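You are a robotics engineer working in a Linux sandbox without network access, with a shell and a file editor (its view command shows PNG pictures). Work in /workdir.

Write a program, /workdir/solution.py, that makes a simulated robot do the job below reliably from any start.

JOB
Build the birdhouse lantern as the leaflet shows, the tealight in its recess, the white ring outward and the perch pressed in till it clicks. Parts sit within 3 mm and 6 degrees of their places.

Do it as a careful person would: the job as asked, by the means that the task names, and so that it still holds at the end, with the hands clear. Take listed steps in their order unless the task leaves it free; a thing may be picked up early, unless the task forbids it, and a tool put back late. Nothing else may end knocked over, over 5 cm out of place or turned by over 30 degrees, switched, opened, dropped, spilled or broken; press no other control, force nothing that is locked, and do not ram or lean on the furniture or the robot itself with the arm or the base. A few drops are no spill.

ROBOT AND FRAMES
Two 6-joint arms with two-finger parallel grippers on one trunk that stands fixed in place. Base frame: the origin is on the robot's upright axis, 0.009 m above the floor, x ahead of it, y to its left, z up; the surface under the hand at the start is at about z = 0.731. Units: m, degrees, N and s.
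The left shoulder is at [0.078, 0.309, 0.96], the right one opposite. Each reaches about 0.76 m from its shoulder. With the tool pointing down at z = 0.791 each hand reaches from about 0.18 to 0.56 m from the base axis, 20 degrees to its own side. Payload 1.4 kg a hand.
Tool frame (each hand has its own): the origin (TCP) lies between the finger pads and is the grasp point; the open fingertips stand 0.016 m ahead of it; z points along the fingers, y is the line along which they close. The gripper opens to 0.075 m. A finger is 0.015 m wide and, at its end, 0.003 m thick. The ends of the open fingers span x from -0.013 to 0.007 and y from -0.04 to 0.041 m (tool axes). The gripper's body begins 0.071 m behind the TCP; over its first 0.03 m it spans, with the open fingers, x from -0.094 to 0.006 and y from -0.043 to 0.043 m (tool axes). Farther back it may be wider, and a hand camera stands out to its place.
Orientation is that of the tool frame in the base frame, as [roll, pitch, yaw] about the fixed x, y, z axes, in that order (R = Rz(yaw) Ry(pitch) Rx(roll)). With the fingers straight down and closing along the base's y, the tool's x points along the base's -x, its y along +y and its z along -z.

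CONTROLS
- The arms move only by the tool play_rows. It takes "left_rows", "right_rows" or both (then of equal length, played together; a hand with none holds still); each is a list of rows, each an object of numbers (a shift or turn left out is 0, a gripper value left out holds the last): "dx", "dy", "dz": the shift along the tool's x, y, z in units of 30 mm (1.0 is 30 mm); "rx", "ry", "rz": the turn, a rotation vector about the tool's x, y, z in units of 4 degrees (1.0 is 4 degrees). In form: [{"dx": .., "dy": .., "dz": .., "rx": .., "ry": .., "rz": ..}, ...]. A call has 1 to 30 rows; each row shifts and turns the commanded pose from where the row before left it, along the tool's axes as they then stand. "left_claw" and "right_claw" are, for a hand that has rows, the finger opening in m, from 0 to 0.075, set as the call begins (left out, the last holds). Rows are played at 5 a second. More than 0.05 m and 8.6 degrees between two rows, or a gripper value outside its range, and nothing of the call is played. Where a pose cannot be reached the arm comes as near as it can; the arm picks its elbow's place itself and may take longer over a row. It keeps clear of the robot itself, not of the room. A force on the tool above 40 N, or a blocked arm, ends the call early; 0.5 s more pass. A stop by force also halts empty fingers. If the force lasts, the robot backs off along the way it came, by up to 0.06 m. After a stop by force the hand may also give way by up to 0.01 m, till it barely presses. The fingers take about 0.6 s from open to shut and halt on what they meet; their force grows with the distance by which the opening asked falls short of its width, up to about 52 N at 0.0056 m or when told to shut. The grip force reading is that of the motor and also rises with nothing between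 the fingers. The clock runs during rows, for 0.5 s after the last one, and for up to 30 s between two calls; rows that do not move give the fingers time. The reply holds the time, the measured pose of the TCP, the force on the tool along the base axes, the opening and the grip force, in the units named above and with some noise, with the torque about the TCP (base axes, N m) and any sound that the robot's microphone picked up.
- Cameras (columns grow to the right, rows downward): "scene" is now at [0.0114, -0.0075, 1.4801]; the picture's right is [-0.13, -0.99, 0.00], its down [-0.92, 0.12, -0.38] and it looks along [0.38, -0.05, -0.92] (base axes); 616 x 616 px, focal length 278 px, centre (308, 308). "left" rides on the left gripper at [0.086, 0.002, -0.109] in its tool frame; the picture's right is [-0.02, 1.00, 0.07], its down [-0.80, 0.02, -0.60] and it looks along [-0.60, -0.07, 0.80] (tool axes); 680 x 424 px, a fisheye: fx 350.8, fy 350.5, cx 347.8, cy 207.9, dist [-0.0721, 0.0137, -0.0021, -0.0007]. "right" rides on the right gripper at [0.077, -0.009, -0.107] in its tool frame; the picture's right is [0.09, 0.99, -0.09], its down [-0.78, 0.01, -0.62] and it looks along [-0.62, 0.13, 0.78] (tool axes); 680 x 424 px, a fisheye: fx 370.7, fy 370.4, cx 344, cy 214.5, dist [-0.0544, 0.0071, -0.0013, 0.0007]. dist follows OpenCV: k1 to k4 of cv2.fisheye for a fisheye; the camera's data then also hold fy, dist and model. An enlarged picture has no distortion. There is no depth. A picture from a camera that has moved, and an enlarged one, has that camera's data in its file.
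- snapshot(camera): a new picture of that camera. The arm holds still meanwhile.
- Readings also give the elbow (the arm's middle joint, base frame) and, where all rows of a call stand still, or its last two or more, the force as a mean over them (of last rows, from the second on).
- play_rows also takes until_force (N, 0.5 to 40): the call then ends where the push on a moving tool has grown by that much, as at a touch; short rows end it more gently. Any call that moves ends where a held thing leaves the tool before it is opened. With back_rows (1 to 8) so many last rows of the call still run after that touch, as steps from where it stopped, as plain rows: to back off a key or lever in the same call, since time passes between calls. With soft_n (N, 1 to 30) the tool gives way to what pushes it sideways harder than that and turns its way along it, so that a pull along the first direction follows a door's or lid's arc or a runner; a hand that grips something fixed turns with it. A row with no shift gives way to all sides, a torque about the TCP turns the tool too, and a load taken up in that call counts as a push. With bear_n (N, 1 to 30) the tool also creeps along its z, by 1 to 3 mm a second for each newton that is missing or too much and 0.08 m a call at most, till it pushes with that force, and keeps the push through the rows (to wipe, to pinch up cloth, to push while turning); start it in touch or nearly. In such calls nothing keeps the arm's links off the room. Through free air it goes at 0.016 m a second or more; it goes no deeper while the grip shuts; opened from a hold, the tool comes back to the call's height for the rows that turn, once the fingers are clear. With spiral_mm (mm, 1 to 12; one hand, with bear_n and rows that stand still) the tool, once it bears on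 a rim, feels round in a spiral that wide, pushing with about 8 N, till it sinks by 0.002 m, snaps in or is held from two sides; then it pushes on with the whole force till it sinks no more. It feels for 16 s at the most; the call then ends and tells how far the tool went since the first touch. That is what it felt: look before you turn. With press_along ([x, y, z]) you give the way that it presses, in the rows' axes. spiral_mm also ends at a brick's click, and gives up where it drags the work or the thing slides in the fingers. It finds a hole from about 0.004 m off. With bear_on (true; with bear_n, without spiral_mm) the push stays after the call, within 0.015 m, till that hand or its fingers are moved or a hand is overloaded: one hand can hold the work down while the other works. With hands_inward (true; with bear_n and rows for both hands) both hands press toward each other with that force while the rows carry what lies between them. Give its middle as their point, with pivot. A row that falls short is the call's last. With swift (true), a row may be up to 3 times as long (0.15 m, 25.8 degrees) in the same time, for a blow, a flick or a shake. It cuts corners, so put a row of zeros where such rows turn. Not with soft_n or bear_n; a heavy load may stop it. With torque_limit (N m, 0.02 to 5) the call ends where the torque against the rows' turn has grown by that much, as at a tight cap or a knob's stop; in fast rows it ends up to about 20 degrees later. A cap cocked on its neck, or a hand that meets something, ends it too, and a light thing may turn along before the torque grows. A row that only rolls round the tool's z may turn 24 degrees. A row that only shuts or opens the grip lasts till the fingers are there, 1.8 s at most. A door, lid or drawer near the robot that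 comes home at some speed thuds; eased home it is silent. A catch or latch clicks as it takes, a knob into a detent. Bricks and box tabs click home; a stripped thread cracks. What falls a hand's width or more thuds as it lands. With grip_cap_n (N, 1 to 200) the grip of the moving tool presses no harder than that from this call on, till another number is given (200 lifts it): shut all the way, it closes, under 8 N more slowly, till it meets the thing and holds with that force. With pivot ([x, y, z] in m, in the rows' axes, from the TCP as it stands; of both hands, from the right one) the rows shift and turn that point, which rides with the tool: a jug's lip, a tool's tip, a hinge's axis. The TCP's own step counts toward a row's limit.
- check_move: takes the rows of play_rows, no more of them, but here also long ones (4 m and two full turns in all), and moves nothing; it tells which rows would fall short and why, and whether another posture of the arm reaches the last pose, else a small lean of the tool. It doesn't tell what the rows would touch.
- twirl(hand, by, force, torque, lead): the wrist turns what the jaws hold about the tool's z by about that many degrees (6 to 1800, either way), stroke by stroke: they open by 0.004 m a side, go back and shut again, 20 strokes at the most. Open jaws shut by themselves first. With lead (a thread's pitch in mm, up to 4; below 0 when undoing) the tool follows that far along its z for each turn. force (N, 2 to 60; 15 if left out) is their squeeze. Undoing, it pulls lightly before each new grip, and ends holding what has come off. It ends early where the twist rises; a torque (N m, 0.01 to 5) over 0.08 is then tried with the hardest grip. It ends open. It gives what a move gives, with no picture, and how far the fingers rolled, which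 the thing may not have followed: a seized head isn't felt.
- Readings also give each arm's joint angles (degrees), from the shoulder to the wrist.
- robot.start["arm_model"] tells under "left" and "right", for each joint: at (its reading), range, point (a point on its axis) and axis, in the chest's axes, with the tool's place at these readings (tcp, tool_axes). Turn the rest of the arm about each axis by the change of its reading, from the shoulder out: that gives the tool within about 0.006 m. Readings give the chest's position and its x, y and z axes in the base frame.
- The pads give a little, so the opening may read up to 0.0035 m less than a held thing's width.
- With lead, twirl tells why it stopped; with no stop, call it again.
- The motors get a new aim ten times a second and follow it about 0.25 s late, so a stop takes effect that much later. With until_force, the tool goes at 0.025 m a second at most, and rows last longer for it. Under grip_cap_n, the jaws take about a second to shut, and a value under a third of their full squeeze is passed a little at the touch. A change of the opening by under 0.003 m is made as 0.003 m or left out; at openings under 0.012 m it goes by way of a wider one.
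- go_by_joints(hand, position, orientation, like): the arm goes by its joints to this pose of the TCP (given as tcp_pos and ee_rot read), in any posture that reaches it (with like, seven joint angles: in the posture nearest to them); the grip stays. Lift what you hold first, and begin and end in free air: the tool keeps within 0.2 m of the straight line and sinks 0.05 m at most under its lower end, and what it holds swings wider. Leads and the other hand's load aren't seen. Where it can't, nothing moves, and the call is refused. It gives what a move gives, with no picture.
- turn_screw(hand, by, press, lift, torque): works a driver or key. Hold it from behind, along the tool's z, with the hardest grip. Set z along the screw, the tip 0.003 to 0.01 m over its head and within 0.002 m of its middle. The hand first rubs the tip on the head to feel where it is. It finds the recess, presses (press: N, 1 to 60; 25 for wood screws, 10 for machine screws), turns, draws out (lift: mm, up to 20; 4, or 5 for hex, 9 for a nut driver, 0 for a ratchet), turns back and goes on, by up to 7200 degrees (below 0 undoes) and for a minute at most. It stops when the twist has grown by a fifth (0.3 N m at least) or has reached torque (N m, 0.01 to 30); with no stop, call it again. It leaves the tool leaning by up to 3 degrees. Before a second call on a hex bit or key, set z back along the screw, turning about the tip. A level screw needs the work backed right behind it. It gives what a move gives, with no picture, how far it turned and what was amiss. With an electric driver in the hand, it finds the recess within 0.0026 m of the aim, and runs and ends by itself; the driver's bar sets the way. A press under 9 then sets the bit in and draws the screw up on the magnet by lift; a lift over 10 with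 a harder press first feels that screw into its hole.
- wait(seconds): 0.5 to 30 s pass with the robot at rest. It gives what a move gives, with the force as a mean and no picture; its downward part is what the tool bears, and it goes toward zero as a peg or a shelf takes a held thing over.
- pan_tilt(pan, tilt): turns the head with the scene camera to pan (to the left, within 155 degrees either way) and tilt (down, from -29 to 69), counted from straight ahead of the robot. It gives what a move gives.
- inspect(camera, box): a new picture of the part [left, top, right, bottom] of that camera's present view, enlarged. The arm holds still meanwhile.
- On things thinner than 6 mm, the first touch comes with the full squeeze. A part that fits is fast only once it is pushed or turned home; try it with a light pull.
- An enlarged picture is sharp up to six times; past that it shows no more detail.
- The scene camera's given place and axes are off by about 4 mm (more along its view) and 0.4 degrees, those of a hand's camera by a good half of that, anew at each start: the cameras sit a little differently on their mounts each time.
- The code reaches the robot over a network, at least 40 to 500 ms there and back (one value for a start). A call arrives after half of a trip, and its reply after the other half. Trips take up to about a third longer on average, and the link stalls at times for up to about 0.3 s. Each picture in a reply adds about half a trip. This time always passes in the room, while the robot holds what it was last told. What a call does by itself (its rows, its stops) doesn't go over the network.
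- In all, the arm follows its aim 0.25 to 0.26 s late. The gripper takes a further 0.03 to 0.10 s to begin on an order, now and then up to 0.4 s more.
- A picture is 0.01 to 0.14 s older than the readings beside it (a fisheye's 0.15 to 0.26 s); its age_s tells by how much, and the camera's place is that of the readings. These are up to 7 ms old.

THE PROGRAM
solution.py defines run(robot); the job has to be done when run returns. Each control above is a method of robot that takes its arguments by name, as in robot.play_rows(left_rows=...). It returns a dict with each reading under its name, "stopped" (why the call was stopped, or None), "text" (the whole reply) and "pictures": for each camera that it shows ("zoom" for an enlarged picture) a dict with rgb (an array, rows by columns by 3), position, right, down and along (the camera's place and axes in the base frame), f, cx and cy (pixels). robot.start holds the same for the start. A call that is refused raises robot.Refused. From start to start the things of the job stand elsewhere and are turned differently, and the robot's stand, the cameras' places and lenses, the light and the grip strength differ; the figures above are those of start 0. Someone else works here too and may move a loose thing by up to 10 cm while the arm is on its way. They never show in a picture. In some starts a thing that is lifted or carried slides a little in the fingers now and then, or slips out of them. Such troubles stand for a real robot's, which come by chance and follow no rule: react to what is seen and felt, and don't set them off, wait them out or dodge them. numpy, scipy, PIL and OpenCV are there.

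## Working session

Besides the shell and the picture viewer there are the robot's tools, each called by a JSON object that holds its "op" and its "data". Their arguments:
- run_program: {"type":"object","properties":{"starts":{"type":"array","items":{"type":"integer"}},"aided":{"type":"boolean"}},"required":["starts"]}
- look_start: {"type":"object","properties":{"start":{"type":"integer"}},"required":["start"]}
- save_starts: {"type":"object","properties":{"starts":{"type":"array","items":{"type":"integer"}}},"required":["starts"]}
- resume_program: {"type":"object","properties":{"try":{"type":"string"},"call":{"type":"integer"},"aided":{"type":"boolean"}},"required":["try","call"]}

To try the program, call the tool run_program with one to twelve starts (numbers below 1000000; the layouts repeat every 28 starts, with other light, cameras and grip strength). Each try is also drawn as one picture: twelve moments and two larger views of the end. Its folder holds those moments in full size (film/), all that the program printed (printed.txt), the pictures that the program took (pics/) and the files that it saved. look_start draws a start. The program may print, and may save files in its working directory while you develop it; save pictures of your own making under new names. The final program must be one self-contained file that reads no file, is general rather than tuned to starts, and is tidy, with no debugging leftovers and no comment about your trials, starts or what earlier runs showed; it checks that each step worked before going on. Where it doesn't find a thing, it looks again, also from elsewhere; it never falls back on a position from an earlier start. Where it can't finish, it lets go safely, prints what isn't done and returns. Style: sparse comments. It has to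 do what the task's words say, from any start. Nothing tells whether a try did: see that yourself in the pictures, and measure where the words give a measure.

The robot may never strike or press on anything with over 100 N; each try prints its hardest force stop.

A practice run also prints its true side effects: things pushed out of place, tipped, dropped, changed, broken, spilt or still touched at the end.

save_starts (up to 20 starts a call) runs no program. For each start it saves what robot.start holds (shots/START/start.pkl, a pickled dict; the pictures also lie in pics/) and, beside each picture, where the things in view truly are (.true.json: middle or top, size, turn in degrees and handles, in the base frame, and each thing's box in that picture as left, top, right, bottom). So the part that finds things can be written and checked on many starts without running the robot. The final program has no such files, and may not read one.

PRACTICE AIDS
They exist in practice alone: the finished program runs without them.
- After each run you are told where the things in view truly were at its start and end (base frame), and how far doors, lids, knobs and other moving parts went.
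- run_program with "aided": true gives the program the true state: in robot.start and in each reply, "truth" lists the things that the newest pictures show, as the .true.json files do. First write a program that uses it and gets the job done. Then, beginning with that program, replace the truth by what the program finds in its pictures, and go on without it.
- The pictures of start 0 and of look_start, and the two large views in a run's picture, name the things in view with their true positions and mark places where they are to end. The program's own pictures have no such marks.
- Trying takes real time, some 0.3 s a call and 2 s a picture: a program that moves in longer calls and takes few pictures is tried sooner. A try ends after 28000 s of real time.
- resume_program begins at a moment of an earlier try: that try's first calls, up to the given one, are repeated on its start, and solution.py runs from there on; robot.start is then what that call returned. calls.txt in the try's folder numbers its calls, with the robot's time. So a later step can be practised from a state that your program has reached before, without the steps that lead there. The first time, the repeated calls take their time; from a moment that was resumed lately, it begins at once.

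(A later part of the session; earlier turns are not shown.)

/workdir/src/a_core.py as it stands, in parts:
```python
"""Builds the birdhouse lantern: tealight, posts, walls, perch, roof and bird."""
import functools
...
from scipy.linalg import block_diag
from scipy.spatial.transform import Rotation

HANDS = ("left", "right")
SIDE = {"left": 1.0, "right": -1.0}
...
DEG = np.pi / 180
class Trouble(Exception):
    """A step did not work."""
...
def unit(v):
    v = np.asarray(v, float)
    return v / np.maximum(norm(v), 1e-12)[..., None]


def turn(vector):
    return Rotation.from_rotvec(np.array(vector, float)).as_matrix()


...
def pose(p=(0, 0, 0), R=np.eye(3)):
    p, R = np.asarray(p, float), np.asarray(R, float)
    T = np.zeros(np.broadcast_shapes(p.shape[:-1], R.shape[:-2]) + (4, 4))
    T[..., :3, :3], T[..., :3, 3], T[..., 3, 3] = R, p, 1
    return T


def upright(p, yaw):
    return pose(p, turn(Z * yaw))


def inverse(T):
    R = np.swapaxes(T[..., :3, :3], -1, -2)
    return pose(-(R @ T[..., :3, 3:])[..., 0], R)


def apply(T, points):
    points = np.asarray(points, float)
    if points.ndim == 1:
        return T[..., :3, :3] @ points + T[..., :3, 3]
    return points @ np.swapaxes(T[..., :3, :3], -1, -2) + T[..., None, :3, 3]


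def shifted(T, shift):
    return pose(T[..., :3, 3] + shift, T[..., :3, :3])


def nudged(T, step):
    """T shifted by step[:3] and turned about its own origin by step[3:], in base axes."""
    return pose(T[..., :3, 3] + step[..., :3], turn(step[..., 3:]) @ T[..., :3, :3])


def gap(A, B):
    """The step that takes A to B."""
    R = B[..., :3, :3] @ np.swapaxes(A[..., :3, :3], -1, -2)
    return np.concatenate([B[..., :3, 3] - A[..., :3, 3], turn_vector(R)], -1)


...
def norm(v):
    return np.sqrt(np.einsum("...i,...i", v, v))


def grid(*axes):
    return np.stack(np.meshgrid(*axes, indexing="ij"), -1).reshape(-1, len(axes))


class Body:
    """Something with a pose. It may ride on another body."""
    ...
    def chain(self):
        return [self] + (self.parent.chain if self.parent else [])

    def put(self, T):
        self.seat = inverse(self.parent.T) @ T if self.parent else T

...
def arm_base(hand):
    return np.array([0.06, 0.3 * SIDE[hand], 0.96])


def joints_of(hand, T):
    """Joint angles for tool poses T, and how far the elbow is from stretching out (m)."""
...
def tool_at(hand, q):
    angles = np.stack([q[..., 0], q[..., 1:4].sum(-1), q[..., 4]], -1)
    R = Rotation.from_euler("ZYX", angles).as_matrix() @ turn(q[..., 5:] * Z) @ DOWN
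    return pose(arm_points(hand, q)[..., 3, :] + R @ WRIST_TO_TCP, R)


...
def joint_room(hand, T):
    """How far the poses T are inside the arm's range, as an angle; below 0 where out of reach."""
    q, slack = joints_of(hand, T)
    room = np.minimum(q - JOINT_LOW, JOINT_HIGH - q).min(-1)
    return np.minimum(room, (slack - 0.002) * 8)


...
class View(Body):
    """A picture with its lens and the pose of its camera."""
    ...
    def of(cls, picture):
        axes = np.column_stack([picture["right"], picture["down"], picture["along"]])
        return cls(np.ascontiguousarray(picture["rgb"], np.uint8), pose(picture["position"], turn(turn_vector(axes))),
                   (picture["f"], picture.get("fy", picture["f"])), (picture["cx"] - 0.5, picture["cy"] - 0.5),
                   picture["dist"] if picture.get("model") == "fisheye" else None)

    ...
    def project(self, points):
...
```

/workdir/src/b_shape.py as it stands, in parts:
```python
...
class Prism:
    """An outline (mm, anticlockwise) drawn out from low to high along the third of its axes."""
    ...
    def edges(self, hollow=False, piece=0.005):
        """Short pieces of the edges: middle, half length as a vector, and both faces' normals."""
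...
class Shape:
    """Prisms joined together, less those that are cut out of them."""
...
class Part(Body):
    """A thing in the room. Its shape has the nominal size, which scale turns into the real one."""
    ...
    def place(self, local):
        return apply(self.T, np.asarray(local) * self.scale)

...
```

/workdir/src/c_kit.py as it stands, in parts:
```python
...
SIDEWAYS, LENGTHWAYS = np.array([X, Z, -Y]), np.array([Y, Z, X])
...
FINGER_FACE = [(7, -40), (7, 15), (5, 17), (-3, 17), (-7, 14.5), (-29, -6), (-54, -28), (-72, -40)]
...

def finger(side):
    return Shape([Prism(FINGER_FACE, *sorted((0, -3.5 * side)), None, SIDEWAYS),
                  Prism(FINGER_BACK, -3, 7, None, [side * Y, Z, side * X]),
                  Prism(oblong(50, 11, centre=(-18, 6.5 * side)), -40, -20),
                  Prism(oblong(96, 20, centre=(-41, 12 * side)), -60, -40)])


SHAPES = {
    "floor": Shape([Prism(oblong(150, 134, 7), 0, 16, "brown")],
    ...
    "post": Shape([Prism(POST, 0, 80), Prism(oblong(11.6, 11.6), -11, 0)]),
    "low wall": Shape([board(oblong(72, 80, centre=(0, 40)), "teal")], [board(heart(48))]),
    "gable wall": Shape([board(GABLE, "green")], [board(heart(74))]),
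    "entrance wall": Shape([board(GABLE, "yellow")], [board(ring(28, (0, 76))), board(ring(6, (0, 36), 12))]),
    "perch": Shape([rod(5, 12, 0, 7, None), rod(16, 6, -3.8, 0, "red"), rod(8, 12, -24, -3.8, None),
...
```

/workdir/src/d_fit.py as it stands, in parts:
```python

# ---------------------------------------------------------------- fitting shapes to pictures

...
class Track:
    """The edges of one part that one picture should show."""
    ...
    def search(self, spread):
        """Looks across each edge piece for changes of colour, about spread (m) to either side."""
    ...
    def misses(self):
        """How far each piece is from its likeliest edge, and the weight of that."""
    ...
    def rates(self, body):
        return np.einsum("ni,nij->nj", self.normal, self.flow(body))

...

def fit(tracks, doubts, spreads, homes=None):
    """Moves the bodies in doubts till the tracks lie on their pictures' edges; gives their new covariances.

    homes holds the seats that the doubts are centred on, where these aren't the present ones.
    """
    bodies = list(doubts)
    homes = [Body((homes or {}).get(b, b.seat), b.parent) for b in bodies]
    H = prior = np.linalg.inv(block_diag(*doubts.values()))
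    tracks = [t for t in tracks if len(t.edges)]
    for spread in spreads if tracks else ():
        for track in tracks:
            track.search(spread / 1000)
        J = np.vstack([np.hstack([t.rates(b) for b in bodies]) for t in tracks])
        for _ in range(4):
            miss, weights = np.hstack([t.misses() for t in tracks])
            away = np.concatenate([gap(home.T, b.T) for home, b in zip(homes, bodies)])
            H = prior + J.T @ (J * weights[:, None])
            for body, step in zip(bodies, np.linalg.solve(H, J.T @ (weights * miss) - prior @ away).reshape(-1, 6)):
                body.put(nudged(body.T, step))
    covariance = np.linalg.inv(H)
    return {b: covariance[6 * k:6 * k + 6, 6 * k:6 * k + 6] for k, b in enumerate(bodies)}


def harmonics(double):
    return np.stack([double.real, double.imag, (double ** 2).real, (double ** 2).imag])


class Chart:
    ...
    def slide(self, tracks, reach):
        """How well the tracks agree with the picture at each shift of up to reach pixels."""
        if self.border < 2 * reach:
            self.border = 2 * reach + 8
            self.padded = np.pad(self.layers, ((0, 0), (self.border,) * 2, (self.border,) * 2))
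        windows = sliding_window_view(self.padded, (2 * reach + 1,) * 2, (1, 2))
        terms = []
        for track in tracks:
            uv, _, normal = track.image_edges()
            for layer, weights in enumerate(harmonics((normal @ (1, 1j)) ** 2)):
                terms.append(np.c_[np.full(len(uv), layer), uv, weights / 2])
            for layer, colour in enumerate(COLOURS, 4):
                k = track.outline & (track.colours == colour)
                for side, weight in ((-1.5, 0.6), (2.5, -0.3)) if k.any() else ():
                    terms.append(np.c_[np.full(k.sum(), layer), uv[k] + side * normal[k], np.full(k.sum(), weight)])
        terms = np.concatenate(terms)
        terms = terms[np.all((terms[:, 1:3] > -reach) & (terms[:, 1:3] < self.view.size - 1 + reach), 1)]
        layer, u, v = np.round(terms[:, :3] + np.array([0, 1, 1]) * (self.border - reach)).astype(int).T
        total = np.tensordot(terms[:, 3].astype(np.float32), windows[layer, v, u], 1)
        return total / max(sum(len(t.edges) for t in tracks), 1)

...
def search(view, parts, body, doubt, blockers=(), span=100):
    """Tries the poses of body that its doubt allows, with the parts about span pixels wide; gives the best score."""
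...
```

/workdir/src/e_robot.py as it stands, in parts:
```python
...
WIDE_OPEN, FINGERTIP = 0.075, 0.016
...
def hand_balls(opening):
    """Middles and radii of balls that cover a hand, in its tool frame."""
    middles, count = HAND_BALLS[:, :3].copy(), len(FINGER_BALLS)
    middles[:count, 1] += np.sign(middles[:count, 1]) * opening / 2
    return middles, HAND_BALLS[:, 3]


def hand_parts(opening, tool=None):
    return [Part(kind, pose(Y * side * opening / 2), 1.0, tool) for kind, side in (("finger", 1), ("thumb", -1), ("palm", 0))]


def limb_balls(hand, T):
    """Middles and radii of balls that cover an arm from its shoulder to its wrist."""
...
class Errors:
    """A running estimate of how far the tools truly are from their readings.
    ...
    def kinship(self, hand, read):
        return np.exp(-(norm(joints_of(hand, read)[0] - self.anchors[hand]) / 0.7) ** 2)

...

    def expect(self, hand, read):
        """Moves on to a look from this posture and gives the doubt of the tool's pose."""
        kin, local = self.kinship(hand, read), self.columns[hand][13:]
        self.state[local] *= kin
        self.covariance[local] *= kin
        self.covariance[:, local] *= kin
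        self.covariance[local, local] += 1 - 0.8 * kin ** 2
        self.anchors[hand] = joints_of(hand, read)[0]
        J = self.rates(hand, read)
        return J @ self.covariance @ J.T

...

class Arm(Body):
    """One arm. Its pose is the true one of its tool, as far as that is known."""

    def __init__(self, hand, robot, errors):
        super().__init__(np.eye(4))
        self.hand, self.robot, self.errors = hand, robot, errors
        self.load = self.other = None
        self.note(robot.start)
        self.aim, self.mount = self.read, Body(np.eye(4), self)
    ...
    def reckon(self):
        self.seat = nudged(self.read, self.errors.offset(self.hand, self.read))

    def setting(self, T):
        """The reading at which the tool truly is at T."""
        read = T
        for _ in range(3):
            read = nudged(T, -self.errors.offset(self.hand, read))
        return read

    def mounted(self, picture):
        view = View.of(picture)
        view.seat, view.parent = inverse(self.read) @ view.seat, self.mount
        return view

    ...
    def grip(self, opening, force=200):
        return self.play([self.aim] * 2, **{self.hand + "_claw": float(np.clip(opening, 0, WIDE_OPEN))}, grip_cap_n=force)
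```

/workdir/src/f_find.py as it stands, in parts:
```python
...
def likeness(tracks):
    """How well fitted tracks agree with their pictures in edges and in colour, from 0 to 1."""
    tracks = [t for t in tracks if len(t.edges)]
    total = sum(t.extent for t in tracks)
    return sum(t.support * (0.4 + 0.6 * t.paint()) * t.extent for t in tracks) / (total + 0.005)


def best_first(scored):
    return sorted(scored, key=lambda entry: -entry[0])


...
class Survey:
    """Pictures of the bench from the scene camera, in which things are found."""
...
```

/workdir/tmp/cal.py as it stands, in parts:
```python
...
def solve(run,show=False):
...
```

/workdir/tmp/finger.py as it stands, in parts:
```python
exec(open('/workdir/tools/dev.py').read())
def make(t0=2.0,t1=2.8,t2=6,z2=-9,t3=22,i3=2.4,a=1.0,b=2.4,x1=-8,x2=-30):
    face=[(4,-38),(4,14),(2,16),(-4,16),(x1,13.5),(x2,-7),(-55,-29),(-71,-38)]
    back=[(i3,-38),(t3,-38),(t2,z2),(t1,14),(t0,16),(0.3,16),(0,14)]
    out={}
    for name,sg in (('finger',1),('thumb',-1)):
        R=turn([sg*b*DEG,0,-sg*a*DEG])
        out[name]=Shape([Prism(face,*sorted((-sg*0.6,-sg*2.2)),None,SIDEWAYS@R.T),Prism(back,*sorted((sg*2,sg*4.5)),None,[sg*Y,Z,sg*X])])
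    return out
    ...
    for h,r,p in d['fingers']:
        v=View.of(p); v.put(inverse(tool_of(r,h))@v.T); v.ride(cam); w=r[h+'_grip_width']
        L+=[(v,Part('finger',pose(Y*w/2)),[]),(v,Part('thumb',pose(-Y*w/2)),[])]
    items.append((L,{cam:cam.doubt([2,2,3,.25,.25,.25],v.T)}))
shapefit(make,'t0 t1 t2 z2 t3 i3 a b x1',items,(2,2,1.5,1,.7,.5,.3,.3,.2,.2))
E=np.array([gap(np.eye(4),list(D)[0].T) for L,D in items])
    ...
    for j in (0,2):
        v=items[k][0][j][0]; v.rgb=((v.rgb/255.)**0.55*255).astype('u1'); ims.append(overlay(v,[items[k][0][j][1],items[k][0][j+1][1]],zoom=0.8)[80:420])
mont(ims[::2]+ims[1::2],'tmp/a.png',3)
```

```bash
cd /workdir && sed -i -e "s/shapefit(make,'t0 t1 t2 z2 t3 i3 a b x1',items,(2,2,1.5,1,.7,.5,.3,.3,.2,.2))/shapefit(make,'t0 t1 t2 t3 i3 a b x1',items,(2,2,1.5,1,1,1,.7,.7,.5,.5,.3,.3,.2,.2),minsup=0.1)/" -e "s/t3=22/t3=20.5/" tmp/finger.py && python3 - <<'E'
p='/workdir/tmp/finger.py'; s=open(p).read()
s=s.replace("face=[(4,-38),(4,14),(2,16),(-4,16),(x1,13.5),(x2,-7),(-55,-29),(-71,-38)]","face=[(6,-38),(6,14),(4,16),(-2,16),(x1,13.5),(x2,-7),(-53,-29),(-69,-38)]").replace("x1=-8,x2=-30","x1=-6,x2=-28").replace("(sg*2,sg*4.5)","(sg*4,sg*6.5)")
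s=s.replace("v=View.of(p);","v=View.of({**p,'rgb':(p['rgb']/255.)**0.5*255});").replace("v.rgb=((v.rgb/255.)**0.55*255).astype('u1');","")
open(p,'w').write(s)
E
python3 tmp/finger.py
```

```text
t0=0.02(0.10) t1=2.81(0.09) t2=6.31(0.06) t3=17.93(0.08) i3=2.84(0.04) a=0.25(0.04) b=2.92(0.05) x1=-9.39(0.35) [0.37 0.37 0.42 0.41 0.33 0.35 0.36 0.33 0.41 0.37 0.32 0.36]
[  0.5   1.7   4.5 mm -0.28  0.13 -0.06 d]
[ -3.8   0.6   2.0 mm  0.10 -0.02 -0.00 d]
[  0.0   0.2   2.5 mm -0.11  0.15  0.12 d]
[ -1.9   0.3   0.8 mm  0.21  0.08  0.11 d]
[  2.4  -0.2  -0.5 mm  0.19  0.10  0.24 d]
[  1.6   1.0  -0.1 mm  0.18  0.09  0.03 d]
[ -1.8  -1.8   5.5 mm  0.11  0.08  0.18 d]
[ -0.6  -0.9   1.4 mm -0.03  0.05 -0.10 d]
[  0.3   1.7   2.8 mm -0.17  0.02 -0.05 d]
[ -0.7  -0.6   4.3 mm  0.33  0.18  0.02 d]
[  1.7  -0.4   0.0 mm  0.17  0.18  0.01 d]
[ -2.5  -0.5   5.7 mm -0.13  0.04  0.32 d]
[ -0.4   0.1   2.4 mm  0.05  0.09  0.07 d]
```

View /workdir/tmp/a.png

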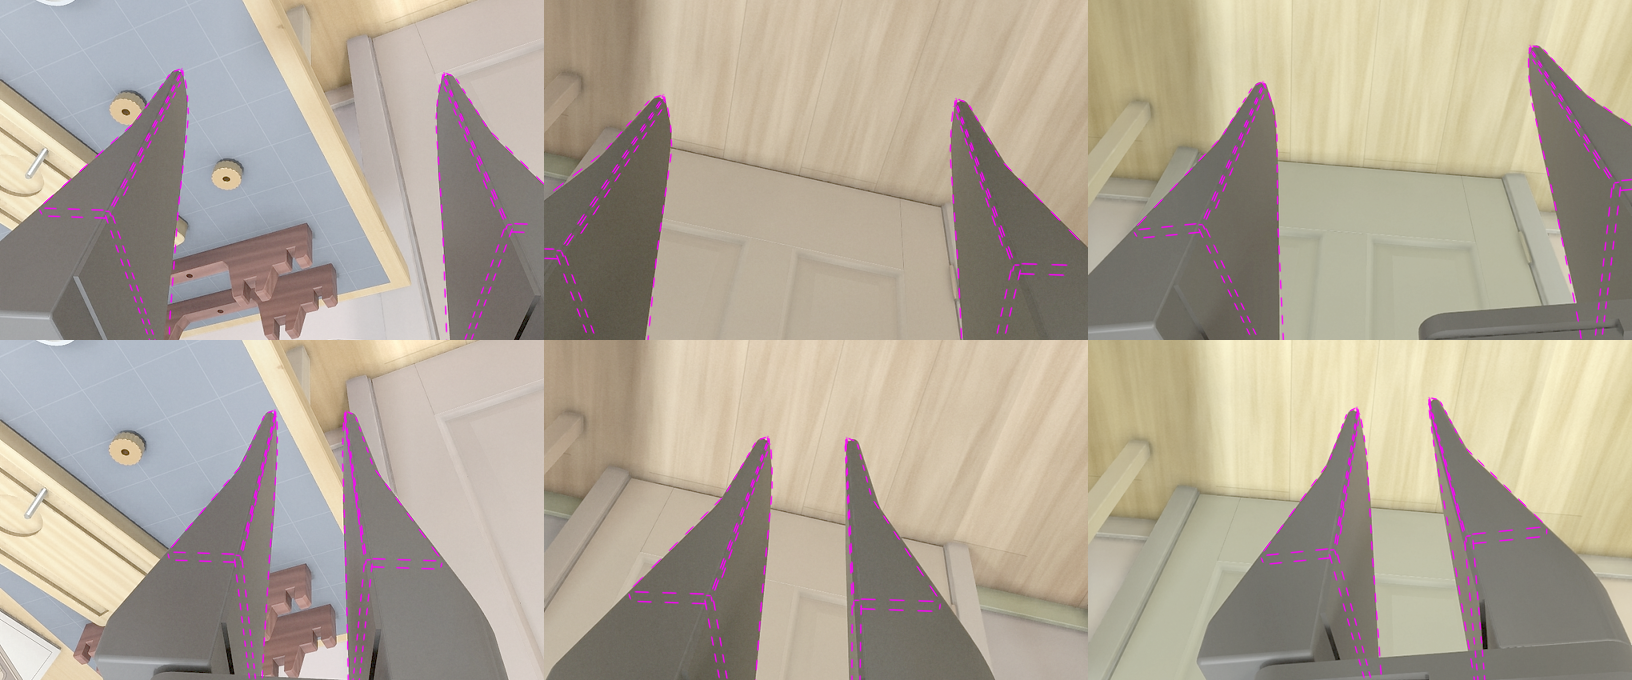

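```bash
cd /workdir && python3 - <<'E'
import re
p='src/c_kit.py'; s=open(p).read()
s=re.sub(r'FINGER_FACE = .*\nFINGER_BACK = .*\n','''FINGER_FACE = [(6.3, -58), (6.3, 12), (4.3, 14), (-1.7, 14), (-9.1, 11.5), (-27.7, -9), (-52.7, -31), (-94, -58)]
FINGER_BACK = [(3.6, -55), (23.9, -55), (6.3, -11), (2.8, 12), (0.2, 14), (0, 12)]
''',s)
a=s.index('def finger(side)'); b=s.index('SHAPES = {')
s=s[:a]+'''def finger(side):
    splay = turn(np.array([2.9, 0, -0.25]) * side * DEG)
    return Shape([Prism(FINGER_FACE, *sorted((-0.5 * side, -2.1 * side)), None, SIDEWAYS @ splay.T),
                  Prism(FINGER_BACK, *sorted((4.3 * side, 6.8 * side)), None, [side * Y, Z, side * X])])


'''+s[b:]
open(p,'w').write(s)

p='src/d_fit.py'; s=open(p).read()
a=s.index('def fit('); b=s.index('def harmonics')
s=s[:a]+'''def fit(tracks, doubts, spreads, homes=None):
    """Moves the bodies in doubts till the tracks lie on their pictures' edges; gives their new covariance.

    A key of doubts is a body, or a tuple of bodies that share a covariance. homes holds the seats that the doubts
    are centred on, where these aren't the present ones.
    """
    bodies = [body for key in doubts for body in (key if isinstance(key, tuple) else [key])]
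    homes = [Body((homes or {}).get(b, b.seat), b.parent) for b in bodies]
    H = prior = np.linalg.inv(block_diag(*doubts.values()))
    tracks = [t for t in tracks if len(t.edges)]
    for spread in spreads if tracks else ():
        for track in tracks:
            track.search(spread / 1000)
        J = np.vstack([np.hstack([t.rates(b) for b in bodies]) for t in tracks])
        for _ in range(4):
            miss, weights = np.hstack([t.misses() for t in tracks])
            away = gap(np.array([home.T for home in homes]), np.array([b.T for b in bodies])).ravel()
            H = prior + J.T @ (J * weights[:, None])
            for body, step in zip(bodies, np.linalg.solve(H, J.T @ (weights * miss) - prior @ away).reshape(-1, 6)):
                body.put(nudged(body.T, step))
    return np.linalg.inv(H)


'''+s[b:]
s=s.replace("total / max(sum(len(t.edges) for t in tracks), 1)","total / max(sum(len(t.edges) for t in tracks), 30)")
open(p,'w').write(s)

p='src/e_robot.py'; s=open(p).read()
a=s.index('    def expect('); b=s.index('class Arm(')
s=s[:a]+'''    def expect(self, arms):
        """Moves on to a look from the arms' present postures and gives the joint doubt of their poses."""
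        for arm in arms:
            kin, local = self.kinship(arm.hand, arm.read), self.columns[arm.hand][13:]
            self.state[local] *= kin
            self.covariance[local] *= kin
            self.covariance[:, local] *= kin
            self.covariance[local, local] += 1 - 0.7 * kin ** 2
            self.anchors[arm.hand] = joints_of(arm.hand, arm.read)[0]
        J = np.vstack([self.rates(arm.hand, arm.read) for arm in arms])
        return J @ self.covariance @ J.T

    def learn(self, arms, before, after):
        """Takes in the poses that a look gave the arms, and how it narrowed their doubt."""
        J = np.vstack([self.rates(arm.hand, arm.read) for arm in arms])
        gain = self.covariance @ J.T @ np.linalg.inv(before)
        self.state += gain @ (np.concatenate([gap(arm.read, arm.T) for arm in arms]) - J @ self.state)
        narrowed = self.covariance - gain @ (before - after) @ gain.T
        self.covariance = (narrowed + narrowed.T) / 2

    def take_scale(self):
        """The factor by which the scene camera's world has to grow; it then counts as done."""
        factor, self.state[4] = 1 / (1 + self.state[4]), 0
        return factor


'''+s[b:]
open(p,'w').write(s)
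E
cat > src/g_site.py <<'E'


# ---------------------------------------------------------------- keeping track of the bench

WALLS = ("low wall", "gable wall", "entrance wall")
SEEN = 0.42


def spot(x, y, z, yaw, scale):
    return upright(np.array([x, y, z]) * scale / 1000, yaw * DEG)


def leeway(part, factor=1.0):
    """How far a part may have strayed since it was last seen, as a covariance."""
    if isinstance(part.parent, Arm):
        return part.doubt([factor, 0.4, factor, 0.5 * factor ** 0.5, 1.2 * factor, 0.5 * factor ** 0.5], part.parent.T)
    if part.parent is None:
        return part.doubt(np.array([1, 1, 0, 0, 0, 0.08 / norm(part.shape.high - part.shape.low)]) * factor, pose(part.middle))
    sigmas = {"post": (0.3, 0.3, 0.02, 0.05, 0.05, 2), "tealight": (0.5, 0.5, 0.1, 0.1, 0.1, 0),
              "bird": (0.3, 0.3, 0.2, 1, 1, 2), "perch": (0.3, 0.2, 0.2, 2, 1, 1), "roof": (1, 1, 0.4, 0.3, 0.7, 0.7)}
    return part.doubt(np.array(sigmas.get(part.kind, (0.8, 0.3, 0.1, 0.7, 0.1, 0.4))) * factor)


class Site:
    """The robot and what it knows of the bench."""

    def __init__(self, robot):
        self.robot, self.head = robot, View.of(robot.start["pictures"]["scene"])
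        self.errors = Errors(self.head.origin)
        self.arms = tuple(Arm(hand, robot, self.errors) for hand in HANDS)
        self.arms[0].other, self.arms[1].other = self.arms[::-1]
        self.level, self.scale = 0.74, 1.0
        self.parts, self.plate, self.leaflets = [], Part("plate", np.eye(4)), []

    @property
    def things(self):
        return [*self.parts, *self.leaflets, self.plate]

    def all_of(self, kind):
        return [part for part in self.parts if part.kind == kind]

    def riders(self, body):
        return [part for part in self.parts if body in part.chain]

    def rescale(self, factor):
        eye = self.head.origin
        for part in self.parts + self.leaflets:
            if isinstance(part.parent, Arm):
                part.put(shifted(part.T, (part.origin - part.parent.lens.origin) * (factor - 1)))
                part.scale *= factor
            else:
                part.rescale(factor, eye)
        self.level, self.scale = eye[2] + (self.level - eye[2]) * factor, self.scale * factor

    def enlarge(self, arm, box):
        """An enlarged picture from the arm's camera, or with no arm from the scene camera."""
        picture = self.robot.inspect(camera=arm.hand if arm else "scene", box=[int(v) for v in box])["pictures"]["zoom"]
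        return arm.mounted(picture) if arm else View.of(picture)

    def picture(self, arm, points):
        lens = arm.lens if arm else self.head
        uv = np.clip(lens.project(points), 0, lens.size)
        half = np.clip(np.ptp(uv, axis=0).max() / 2 + (14 if arm else 6), lens.size[0] / 12, lens.size[1] / 2)
        middle = np.clip((uv.min(0) + uv.max(0)) / 2, half, lens.size - half)
        return self.enlarge(arm, np.r_[middle - half, middle + half])

    def calibrate(self, arm):
        """Finds how the hand's camera truly sits, from its view of the fingers."""
        tracks = []
        for opening in (0.02, WIDE_OPEN):
            arm.grip(opening)
            view = self.picture(arm, apply(arm.T, grid([0], (-0.05, 0.05), (-0.01, 0.02))))
            view = View(np.uint8(np.sqrt(view.rgb * 255.0)), view.seat, view.f, view.centre, None, view.parent)
            tracks += [Track(view, part, [part]) for part in hand_parts(arm.opening, arm)[:2]]
        fit(tracks, {arm.mount: arm.mount.doubt([2, 2, 3, 0.25, 0.25, 0.25], arm.lens.T)}, (2, 2, 1.5, 1, 0.6, 0.3, 0.2))

    def tracks(self, view, parts):
        blockers = [*self.things, *self.arms]
        return [t for part in parts if len((t := Track(view, part, blockers)).edges)]

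    def look(self, parts, arms, scene=True, unsure=()):
        """Fits the parts and the arms' poses to new pictures. Gives each part's likeness, if it is in sight.

        The parts in unsure are searched for some millimetres around; the others show where the cameras are.
        """
        views = []
        for arm in [None] * scene + list(arms):
            tracks = self.tracks(arm.lens if arm else self.head, parts)
            if sum(t.extent for t in tracks) > (0.02 if arm else 0.07):
                views.append(self.picture(arm, np.concatenate([t.part.place(t.edges[:, 0]) for t in tracks])))
        return self.study(views, parts, unsure)

    def study(self, views, parts, unsure):
        before = self.errors.expect(self.arms)
        doubts = {self.arms: before} | {part: leeway(part, 3 if part in unsure else 1) for part in parts}
        focus = pose(np.mean([part.middle for part in parts], 0))
        doubts |= {view: view.doubt([0.2, 0.2, 2, 0.3, 0.3, 0], focus) for view in views if not view.parent}
        homes = {body: body.seat for body in (*self.arms, *parts, *views)}
        views = [view for view in views if self.register(view, parts, unsure, doubts, homes)]
        for part in unsure:
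            self.recover(part, views, doubts[part])
        tracks = [t for view in views for t in self.tracks(view, parts)]
        self.errors.learn(self.arms, before, fit(tracks, doubts, (1.2, 0.7, 0.4, 0.3), homes)[:12, :12])
        likenesses = {part: max(likeness([t]) for t in own) for part in parts
                      if (own := [t for t in tracks if t.part is part and t.extent > 0.02])}
        self.rescale(self.errors.take_scale())
        for arm in self.arms:
            arm.reckon()
        return likenesses

    def register(self, view, parts, unsure, doubts, homes):
        """Lines a picture up with the parts that stand still in it. Tells whether it can be used."""
        arm = view.chain[-1] if view.parent else None
        outside = [p for p in parts if arm not in p.chain and (arm or not isinstance(p.parent, Arm))]
        anchors = [p for p in outside if p not in unsure] or outside
        if not anchors:
            return True
        body = arm or anchors[0].chain[-1]
        doubt = body.doubt([2, 2, 0, 0, 0, 1], pose(anchors[0].middle))
        if arm:
            k = 6 * self.arms.index(arm)
            doubt = doubt + doubts[self.arms][k:k + 6, k:k + 6]
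        for factor in (1, 4):
            search(view, anchors, body, doubt * factor, [*self.things, *self.arms])
            tracks = self.tracks(view, anchors)
            fit(tracks, {body: doubt * factor}, (2, 1.2, 0.7), homes)
            if likeness(tracks) > SEEN:
                return True
            body.seat = homes[body]
        return False

    def recover(self, part, views, doubt):
        """Searches each picture for the part and keeps the pose that suits them all best."""
        home, trials = part.seat, []
        for view in (None, *views):
            part.seat = home
            if view:
                search(view, [part], part, doubt, [*self.things, *self.arms])
            tracks = [t for v in views for t in self.tracks(v, [part])]
            fit(tracks, {part: doubt}, (1.5, 0.9, 0.5), {part: home})
            trials.append((likeness(tracks), part.seat))
            if trials[-1][0] > 0.72:
                break
        part.seat = best_first(trials)[0][1]

    def survey(self):
        """New pictures of the whole bench."""
        wide = View.of(self.robot.snapshot(camera="scene")["pictures"]["scene"])
        corners = wide.centre + grid((-0.6, -0.21, 0.18), (-0.4, -0.01)) * wide.f
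        tiles = [self.enlarge(None, np.r_[corner, corner + 0.42 * wide.f]) for corner in corners]
        return Survey(wide, tiles, self.level, [*self.leaflets, self.plate, *self.arms])
E
cat > src/h_plan.py <<'E'


# ---------------------------------------------------------------- grasps, reach and routes

def around(a, b, step):
    return [a * np.cos(t) + b * np.sin(t) for t in np.arange(0, 360, step) * DEG]


# closing axes, and for each point of contact: x, y, z, width, how far the fingertips pass it (mm), and a cost
GABLE_HOLDS = ((Y, -Y), [(0, 0, 106, 4, 10, 0), (0, 0, 12, 4, 10, 0.5)]
               + [(side * x, 0, z, 4, 9, cost) for side in (1, -1)
                  for x, z, cost in ((16, 98, 0.3), (31, 91, 0.8), (32, 60, 0.5), (32, 20, 0.7))])
HOLDS = {
    "tealight": (around(X, Y, 15), [(0, 0, 12, 38, 5, 0), (0, 0, 15, 38, 5, 0.4)]),
    "post": (around(X, Y, 90), [(0, 0, 70, 20, 10, 0), (0, 0, 56, 20, 10, 0.2), (0, 0, 38, 20, 10, 0.5), (0, 0, 12, 20, 10, 0.5)]),
    "low wall": ((Y, -Y), [(0, 0, 70, 4, 9, 0), (0, 0, 11, 4, 10, 0.5)]
                 + [(side * x, 0, z, 4, 8, cost) for side in (1, -1)
                    for x, z, cost in ((14, 72, 0.3), (25, 72, 0.8), (26, 40, 0.5), (25, 12, 0.7))]),
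    "gable wall": GABLE_HOLDS,
    "entrance wall": GABLE_HOLDS,
    "perch": (around(Y, Z, 30), [(-32, 0, 0, 15, 4.5, 0.3), (-32, 0, 0, 15, 2.5, 1), (-32, 0, 0, 15, 8, 0), (-9, 0, 0, 15, 4, 2)]),
    "roof": ((X, -X), [(0, y, 67, 16, 8, abs(y) / 35) for y in (0, 22, -22, 44, -44)]),
    "bird": ((Y, -Y), [(3, 0, 29, 12, 8, 0), (11, 0, 40, 12, 7, 0.5), (-17, 0, 29, 12, 7, 0.8)]),
}
SPARE = 0.016


class Grasps:
    """The ways to hold a part: tool poses in its frame, with their points of contact, widths and costs."""

    def __init__(self, part):
        axes, points = HOLDS[part.kind]
        lengthwise = X if part.kind == "perch" else -Z
        turns = np.array([np.column_stack([np.cross(y, lengthwise), y, lengthwise]) for y in axes])
        turns = (turns[:, None] @ turn(np.arange(0, 360, 10)[:, None] * DEG * Y)).reshape(-1, 3, 3)
        points, turns = np.repeat(points, len(turns), 0), np.tile(turns, (len(points), 1, 1))
        contacts, widths = points[:, :3] * part.scale / 1000, points[:, 3] * part.scale / 1000
        T = pose(contacts + turns[..., 2] * (points[:, 4:5] / 1000 - FINGERTIP) + turns[..., 0] * 0.002, turns)
        middles, radii = hand_balls(widths.max() + SPARE)
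        free = (part.at(np.eye(4)).distance(apply(T, middles)) - radii).min(1) > 0.003
        self.T, self.contacts, self.widths, self.costs = T[free], contacts[free], widths[free], points[free, 5]
        self.opening = widths.max() + SPARE


def backed(T, distance):
    """The tool drawn back from T along its fingers and upward."""
    return shifted(T, unit(Z - 1.5 * T[..., :3, 2]) * distance)


def shortfall(value, least, enough):
    """A cost that rises from 0 to 1 as the value falls from enough to least, and is endless below that."""
    return np.where(value < least, np.inf, np.clip((enough - value) / (enough - least), 0, 1) ** 2)


def posture_cost(hand, T):
    return 1.5 * shortfall(joint_room(hand, T), 3 * DEG, 18 * DEG)


class Planner:
    def __init__(self, site):
        self.site = site

    def gaps(self, arm, T, opening, things):
        """The free space around each ball of the arm with its tool at T, and the balls' radii."""
        (middles, radii), (limbs, girths) = hand_balls(opening), limb_balls(arm.hand, T)
        points, radii = np.concatenate([apply(T, middles), limbs[:, 3:]], 1), np.r_[radii, girths[3:]]
        return self.distance(points, things) - radii, radii

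    def distance(self, points, things):
        found = points[..., 2] - self.site.level
        for thing in things:
            found = np.minimum(found, thing.distance(points))
        return found

    def cost(self, arm, stations, opening, things):
        """The cost of each way of taking the tool through the stations: endless if out of reach or blocked."""
        cost = np.max([posture_cost(arm.hand, T) for T in stations], 0)
        crowding = np.zeros(len(cost))
        for T in stations:
            k = np.flatnonzero(np.isfinite(cost + crowding))
            if len(k):
                gaps, radii = self.gaps(arm, T[k], opening, things)
                crowding[k] = np.maximum(crowding[k], 0.7 * shortfall(gaps[:, radii < 0.001].min(1), 0.0003, 0.004)
                                         + 2.5 * shortfall(gaps[:, radii > 0.001].min(1), 0.004, 0.03))
        return cost + crowding

    def route(self, arm, T):
        """Commanded poses that take the tool to T clear of everything."""
        start, goal = (joints_of(arm.hand, read)[0] for read in (arm.aim, arm.setting(T)))

        def raised(q):
            """The posture itself, and others with the hand higher or nearer."""
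            tool = tool_at(arm.hand, q)
            inward = unit((arm_base(arm.hand) - tool[:3, 3]) * (1, 1, 0))
            poses = shifted(tool, np.array([Z * 0.05, Z * 0.11, Z * 0.06 + inward * 0.08, Z * 0.14 + inward * 0.14]))
            lifted = q - np.outer((15, 35), (0, 1, 0, 0, 0, 0)) * DEG
            return [q, *joints_of(arm.hand, poses[joint_room(arm.hand, poses) > 0])[0], *lifted]

        ways = [np.array([start, a, b, goal]) for a, b in itertools.product(raised(start), raised(goal))]
        ways += [np.array([start, a, (a + b) / 2 - np.array([0, 30, 0, 0, 0, 0]) * DEG, b, goal]) for _, a, b, _ in ways]
        ways.sort(key=lambda way: norm(np.diff(way, axis=0) * (1, 1, 1, 0.5, 0.5, 0.2)).sum())
        trials = []
        for way in ways:
            path = joint_path(arm.hand, way)
            trials.append((self.safety(arm, path, T), path))
            if trials[-1][0] > 0:
                break
        safety, path = best_first(trials)[0]
        if safety < -0.02:
            raise Trouble(f"no clear way for the {arm.hand} hand")
        return path[1:]

    def safety(self, arm, path, end):
        """By how much the path keeps more than the wanted distance, which is less near its ends."""
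        dense = np.concatenate([nudged(path[:-1], gap(path[:-1], path[1:]) * t)[:, None] for t in (0, 0.5)], 1)
        dense = np.concatenate([dense.reshape(-1, 4, 4), path[-1:]])
        T = nudged(dense, np.linspace(gap(path[0], arm.T), gap(path[-1], end), len(dense)))
        things = [thing for thing in self.site.things if thing is not arm.load] + [arm.other]
        gaps = self.gaps(arm, T, arm.opening, things)[0].min(1)
        if arm.load:
            points = apply(T @ arm.load.seat, arm.load.shape.points * arm.load.scale)
            gaps = np.minimum(gaps, self.distance(points, things).min(1))
        travelled = np.r_[0, np.cumsum(norm(gap(T[:-1], T[1:]) * np.repeat([1, 0.06], 3)))]
        wanted = np.minimum(0.7 * gaps[0] + 0.15 * travelled, 0.7 * gaps[-1] + 0.15 * (travelled[-1] - travelled))
        wanted = np.minimum(wanted - 0.003, 0.03)
        return (gaps - wanted).min() - 0.02 * (gaps < np.minimum(wanted, 0.003)).any()

    def lookout(self, arm, focus, stations):
        """A pose out of the other arm's way from which the arm's camera sees the focus."""
        side, eye = SIDE[arm.hand], self.site.head.origin
        swing, out, up, veer, roll = grid(np.arange(0, 81, 16) * DEG * side, (0.17, 0.24, 0.32), (-0.04, 0.02, 0.09),
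                                          (-0.5, 0, 0.5), np.arange(0, 360, 30) * DEG).T
        points = arm_base(arm.hand) + np.c_[out * np.cos(swing), out * np.sin(swing), up]
        z = unit(focus - points)
        y = unit(np.cross(Z, z))
        R = np.stack([np.cross(y, z), y, z], -1) @ turn(roll[:, None] * Z) @ turn(veer[:, None] * X + 0.35 * Y)
        T = np.concatenate([[arm.T], pose(points, R)])
        cost = posture_cost(arm.hand, T) + 2 * norm(T[:, :3, 3] - focus) + np.r_[-0.4, abs(veer)]
        sight = unit(apply(inverse(T), focus) - arm.lens.seat[:3, 3])
        cost += 5 * ((sight[:, 0] < -0.5) | (sight[:, 0] > -0.12) | (sight[:, 2] < 0.75))
        T, cost = T[np.isfinite(cost)], cost[np.isfinite(cost)]
        middles, radii = hand_balls(WIDE_OPEN)
        limbs, girths = limb_balls(arm.hand, T)
        points, radii = np.concatenate([apply(T, middles[::4]), limbs[:, 4:]], 1), np.r_[radii[::4], girths[4:]]
        others = np.concatenate([apply(stations, middles[::6]), limb_balls(arm.other.hand, stations)[0][:, 7:]], 1)
        cost += 4 * shortfall((KDTree(others.reshape(-1, 3)).query(points)[0] - radii).min(1), 0.06, 0.16)
        cost += 3 * shortfall((self.distance(points, self.site.things) - radii).min(1), 0.02, 0.045)
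        for ray in unit(np.r_[stations[:, :3, 3], [focus]] - eye):
            cost += 0.6 * shortfall((norm(np.cross(points - eye, ray)) - radii).min(1) + 0.05, 0, 0.12)
        if not np.isfinite(cost.min()):
            raise Trouble(f"no free place for the {arm.hand} hand")
        return T[cost.argmin()]


def joint_path(hand, postures):
    """Tool poses along straight lines between the postures, no farther apart than a row may be."""
    path = [tool_at(hand, postures[:1])]
    for a, b in zip(postures, postures[1:]):
        poses = tool_at(hand, np.linspace(a, b, 13))
        steps = gap(poses[:-1], poses[1:]) * 12
        count = int(np.ceil(max(norm(steps[:, :3]).max() / 0.04, norm(steps[:, 3:]).max() / (7.5 * DEG)) - 1e-6))
        if count:
            path.append(tool_at(hand, np.linspace(a, b, count + 1)[1:]))
    return np.concatenate(path + [tool_at(hand, postures[-1:])])
E
sed -i 's/^from scipy.spatial.transform import Rotation/from scipy.spatial import KDTree\nfrom scipy.spatial.transform import Rotation/' src/a_core.py
```

```text
(no output)
```

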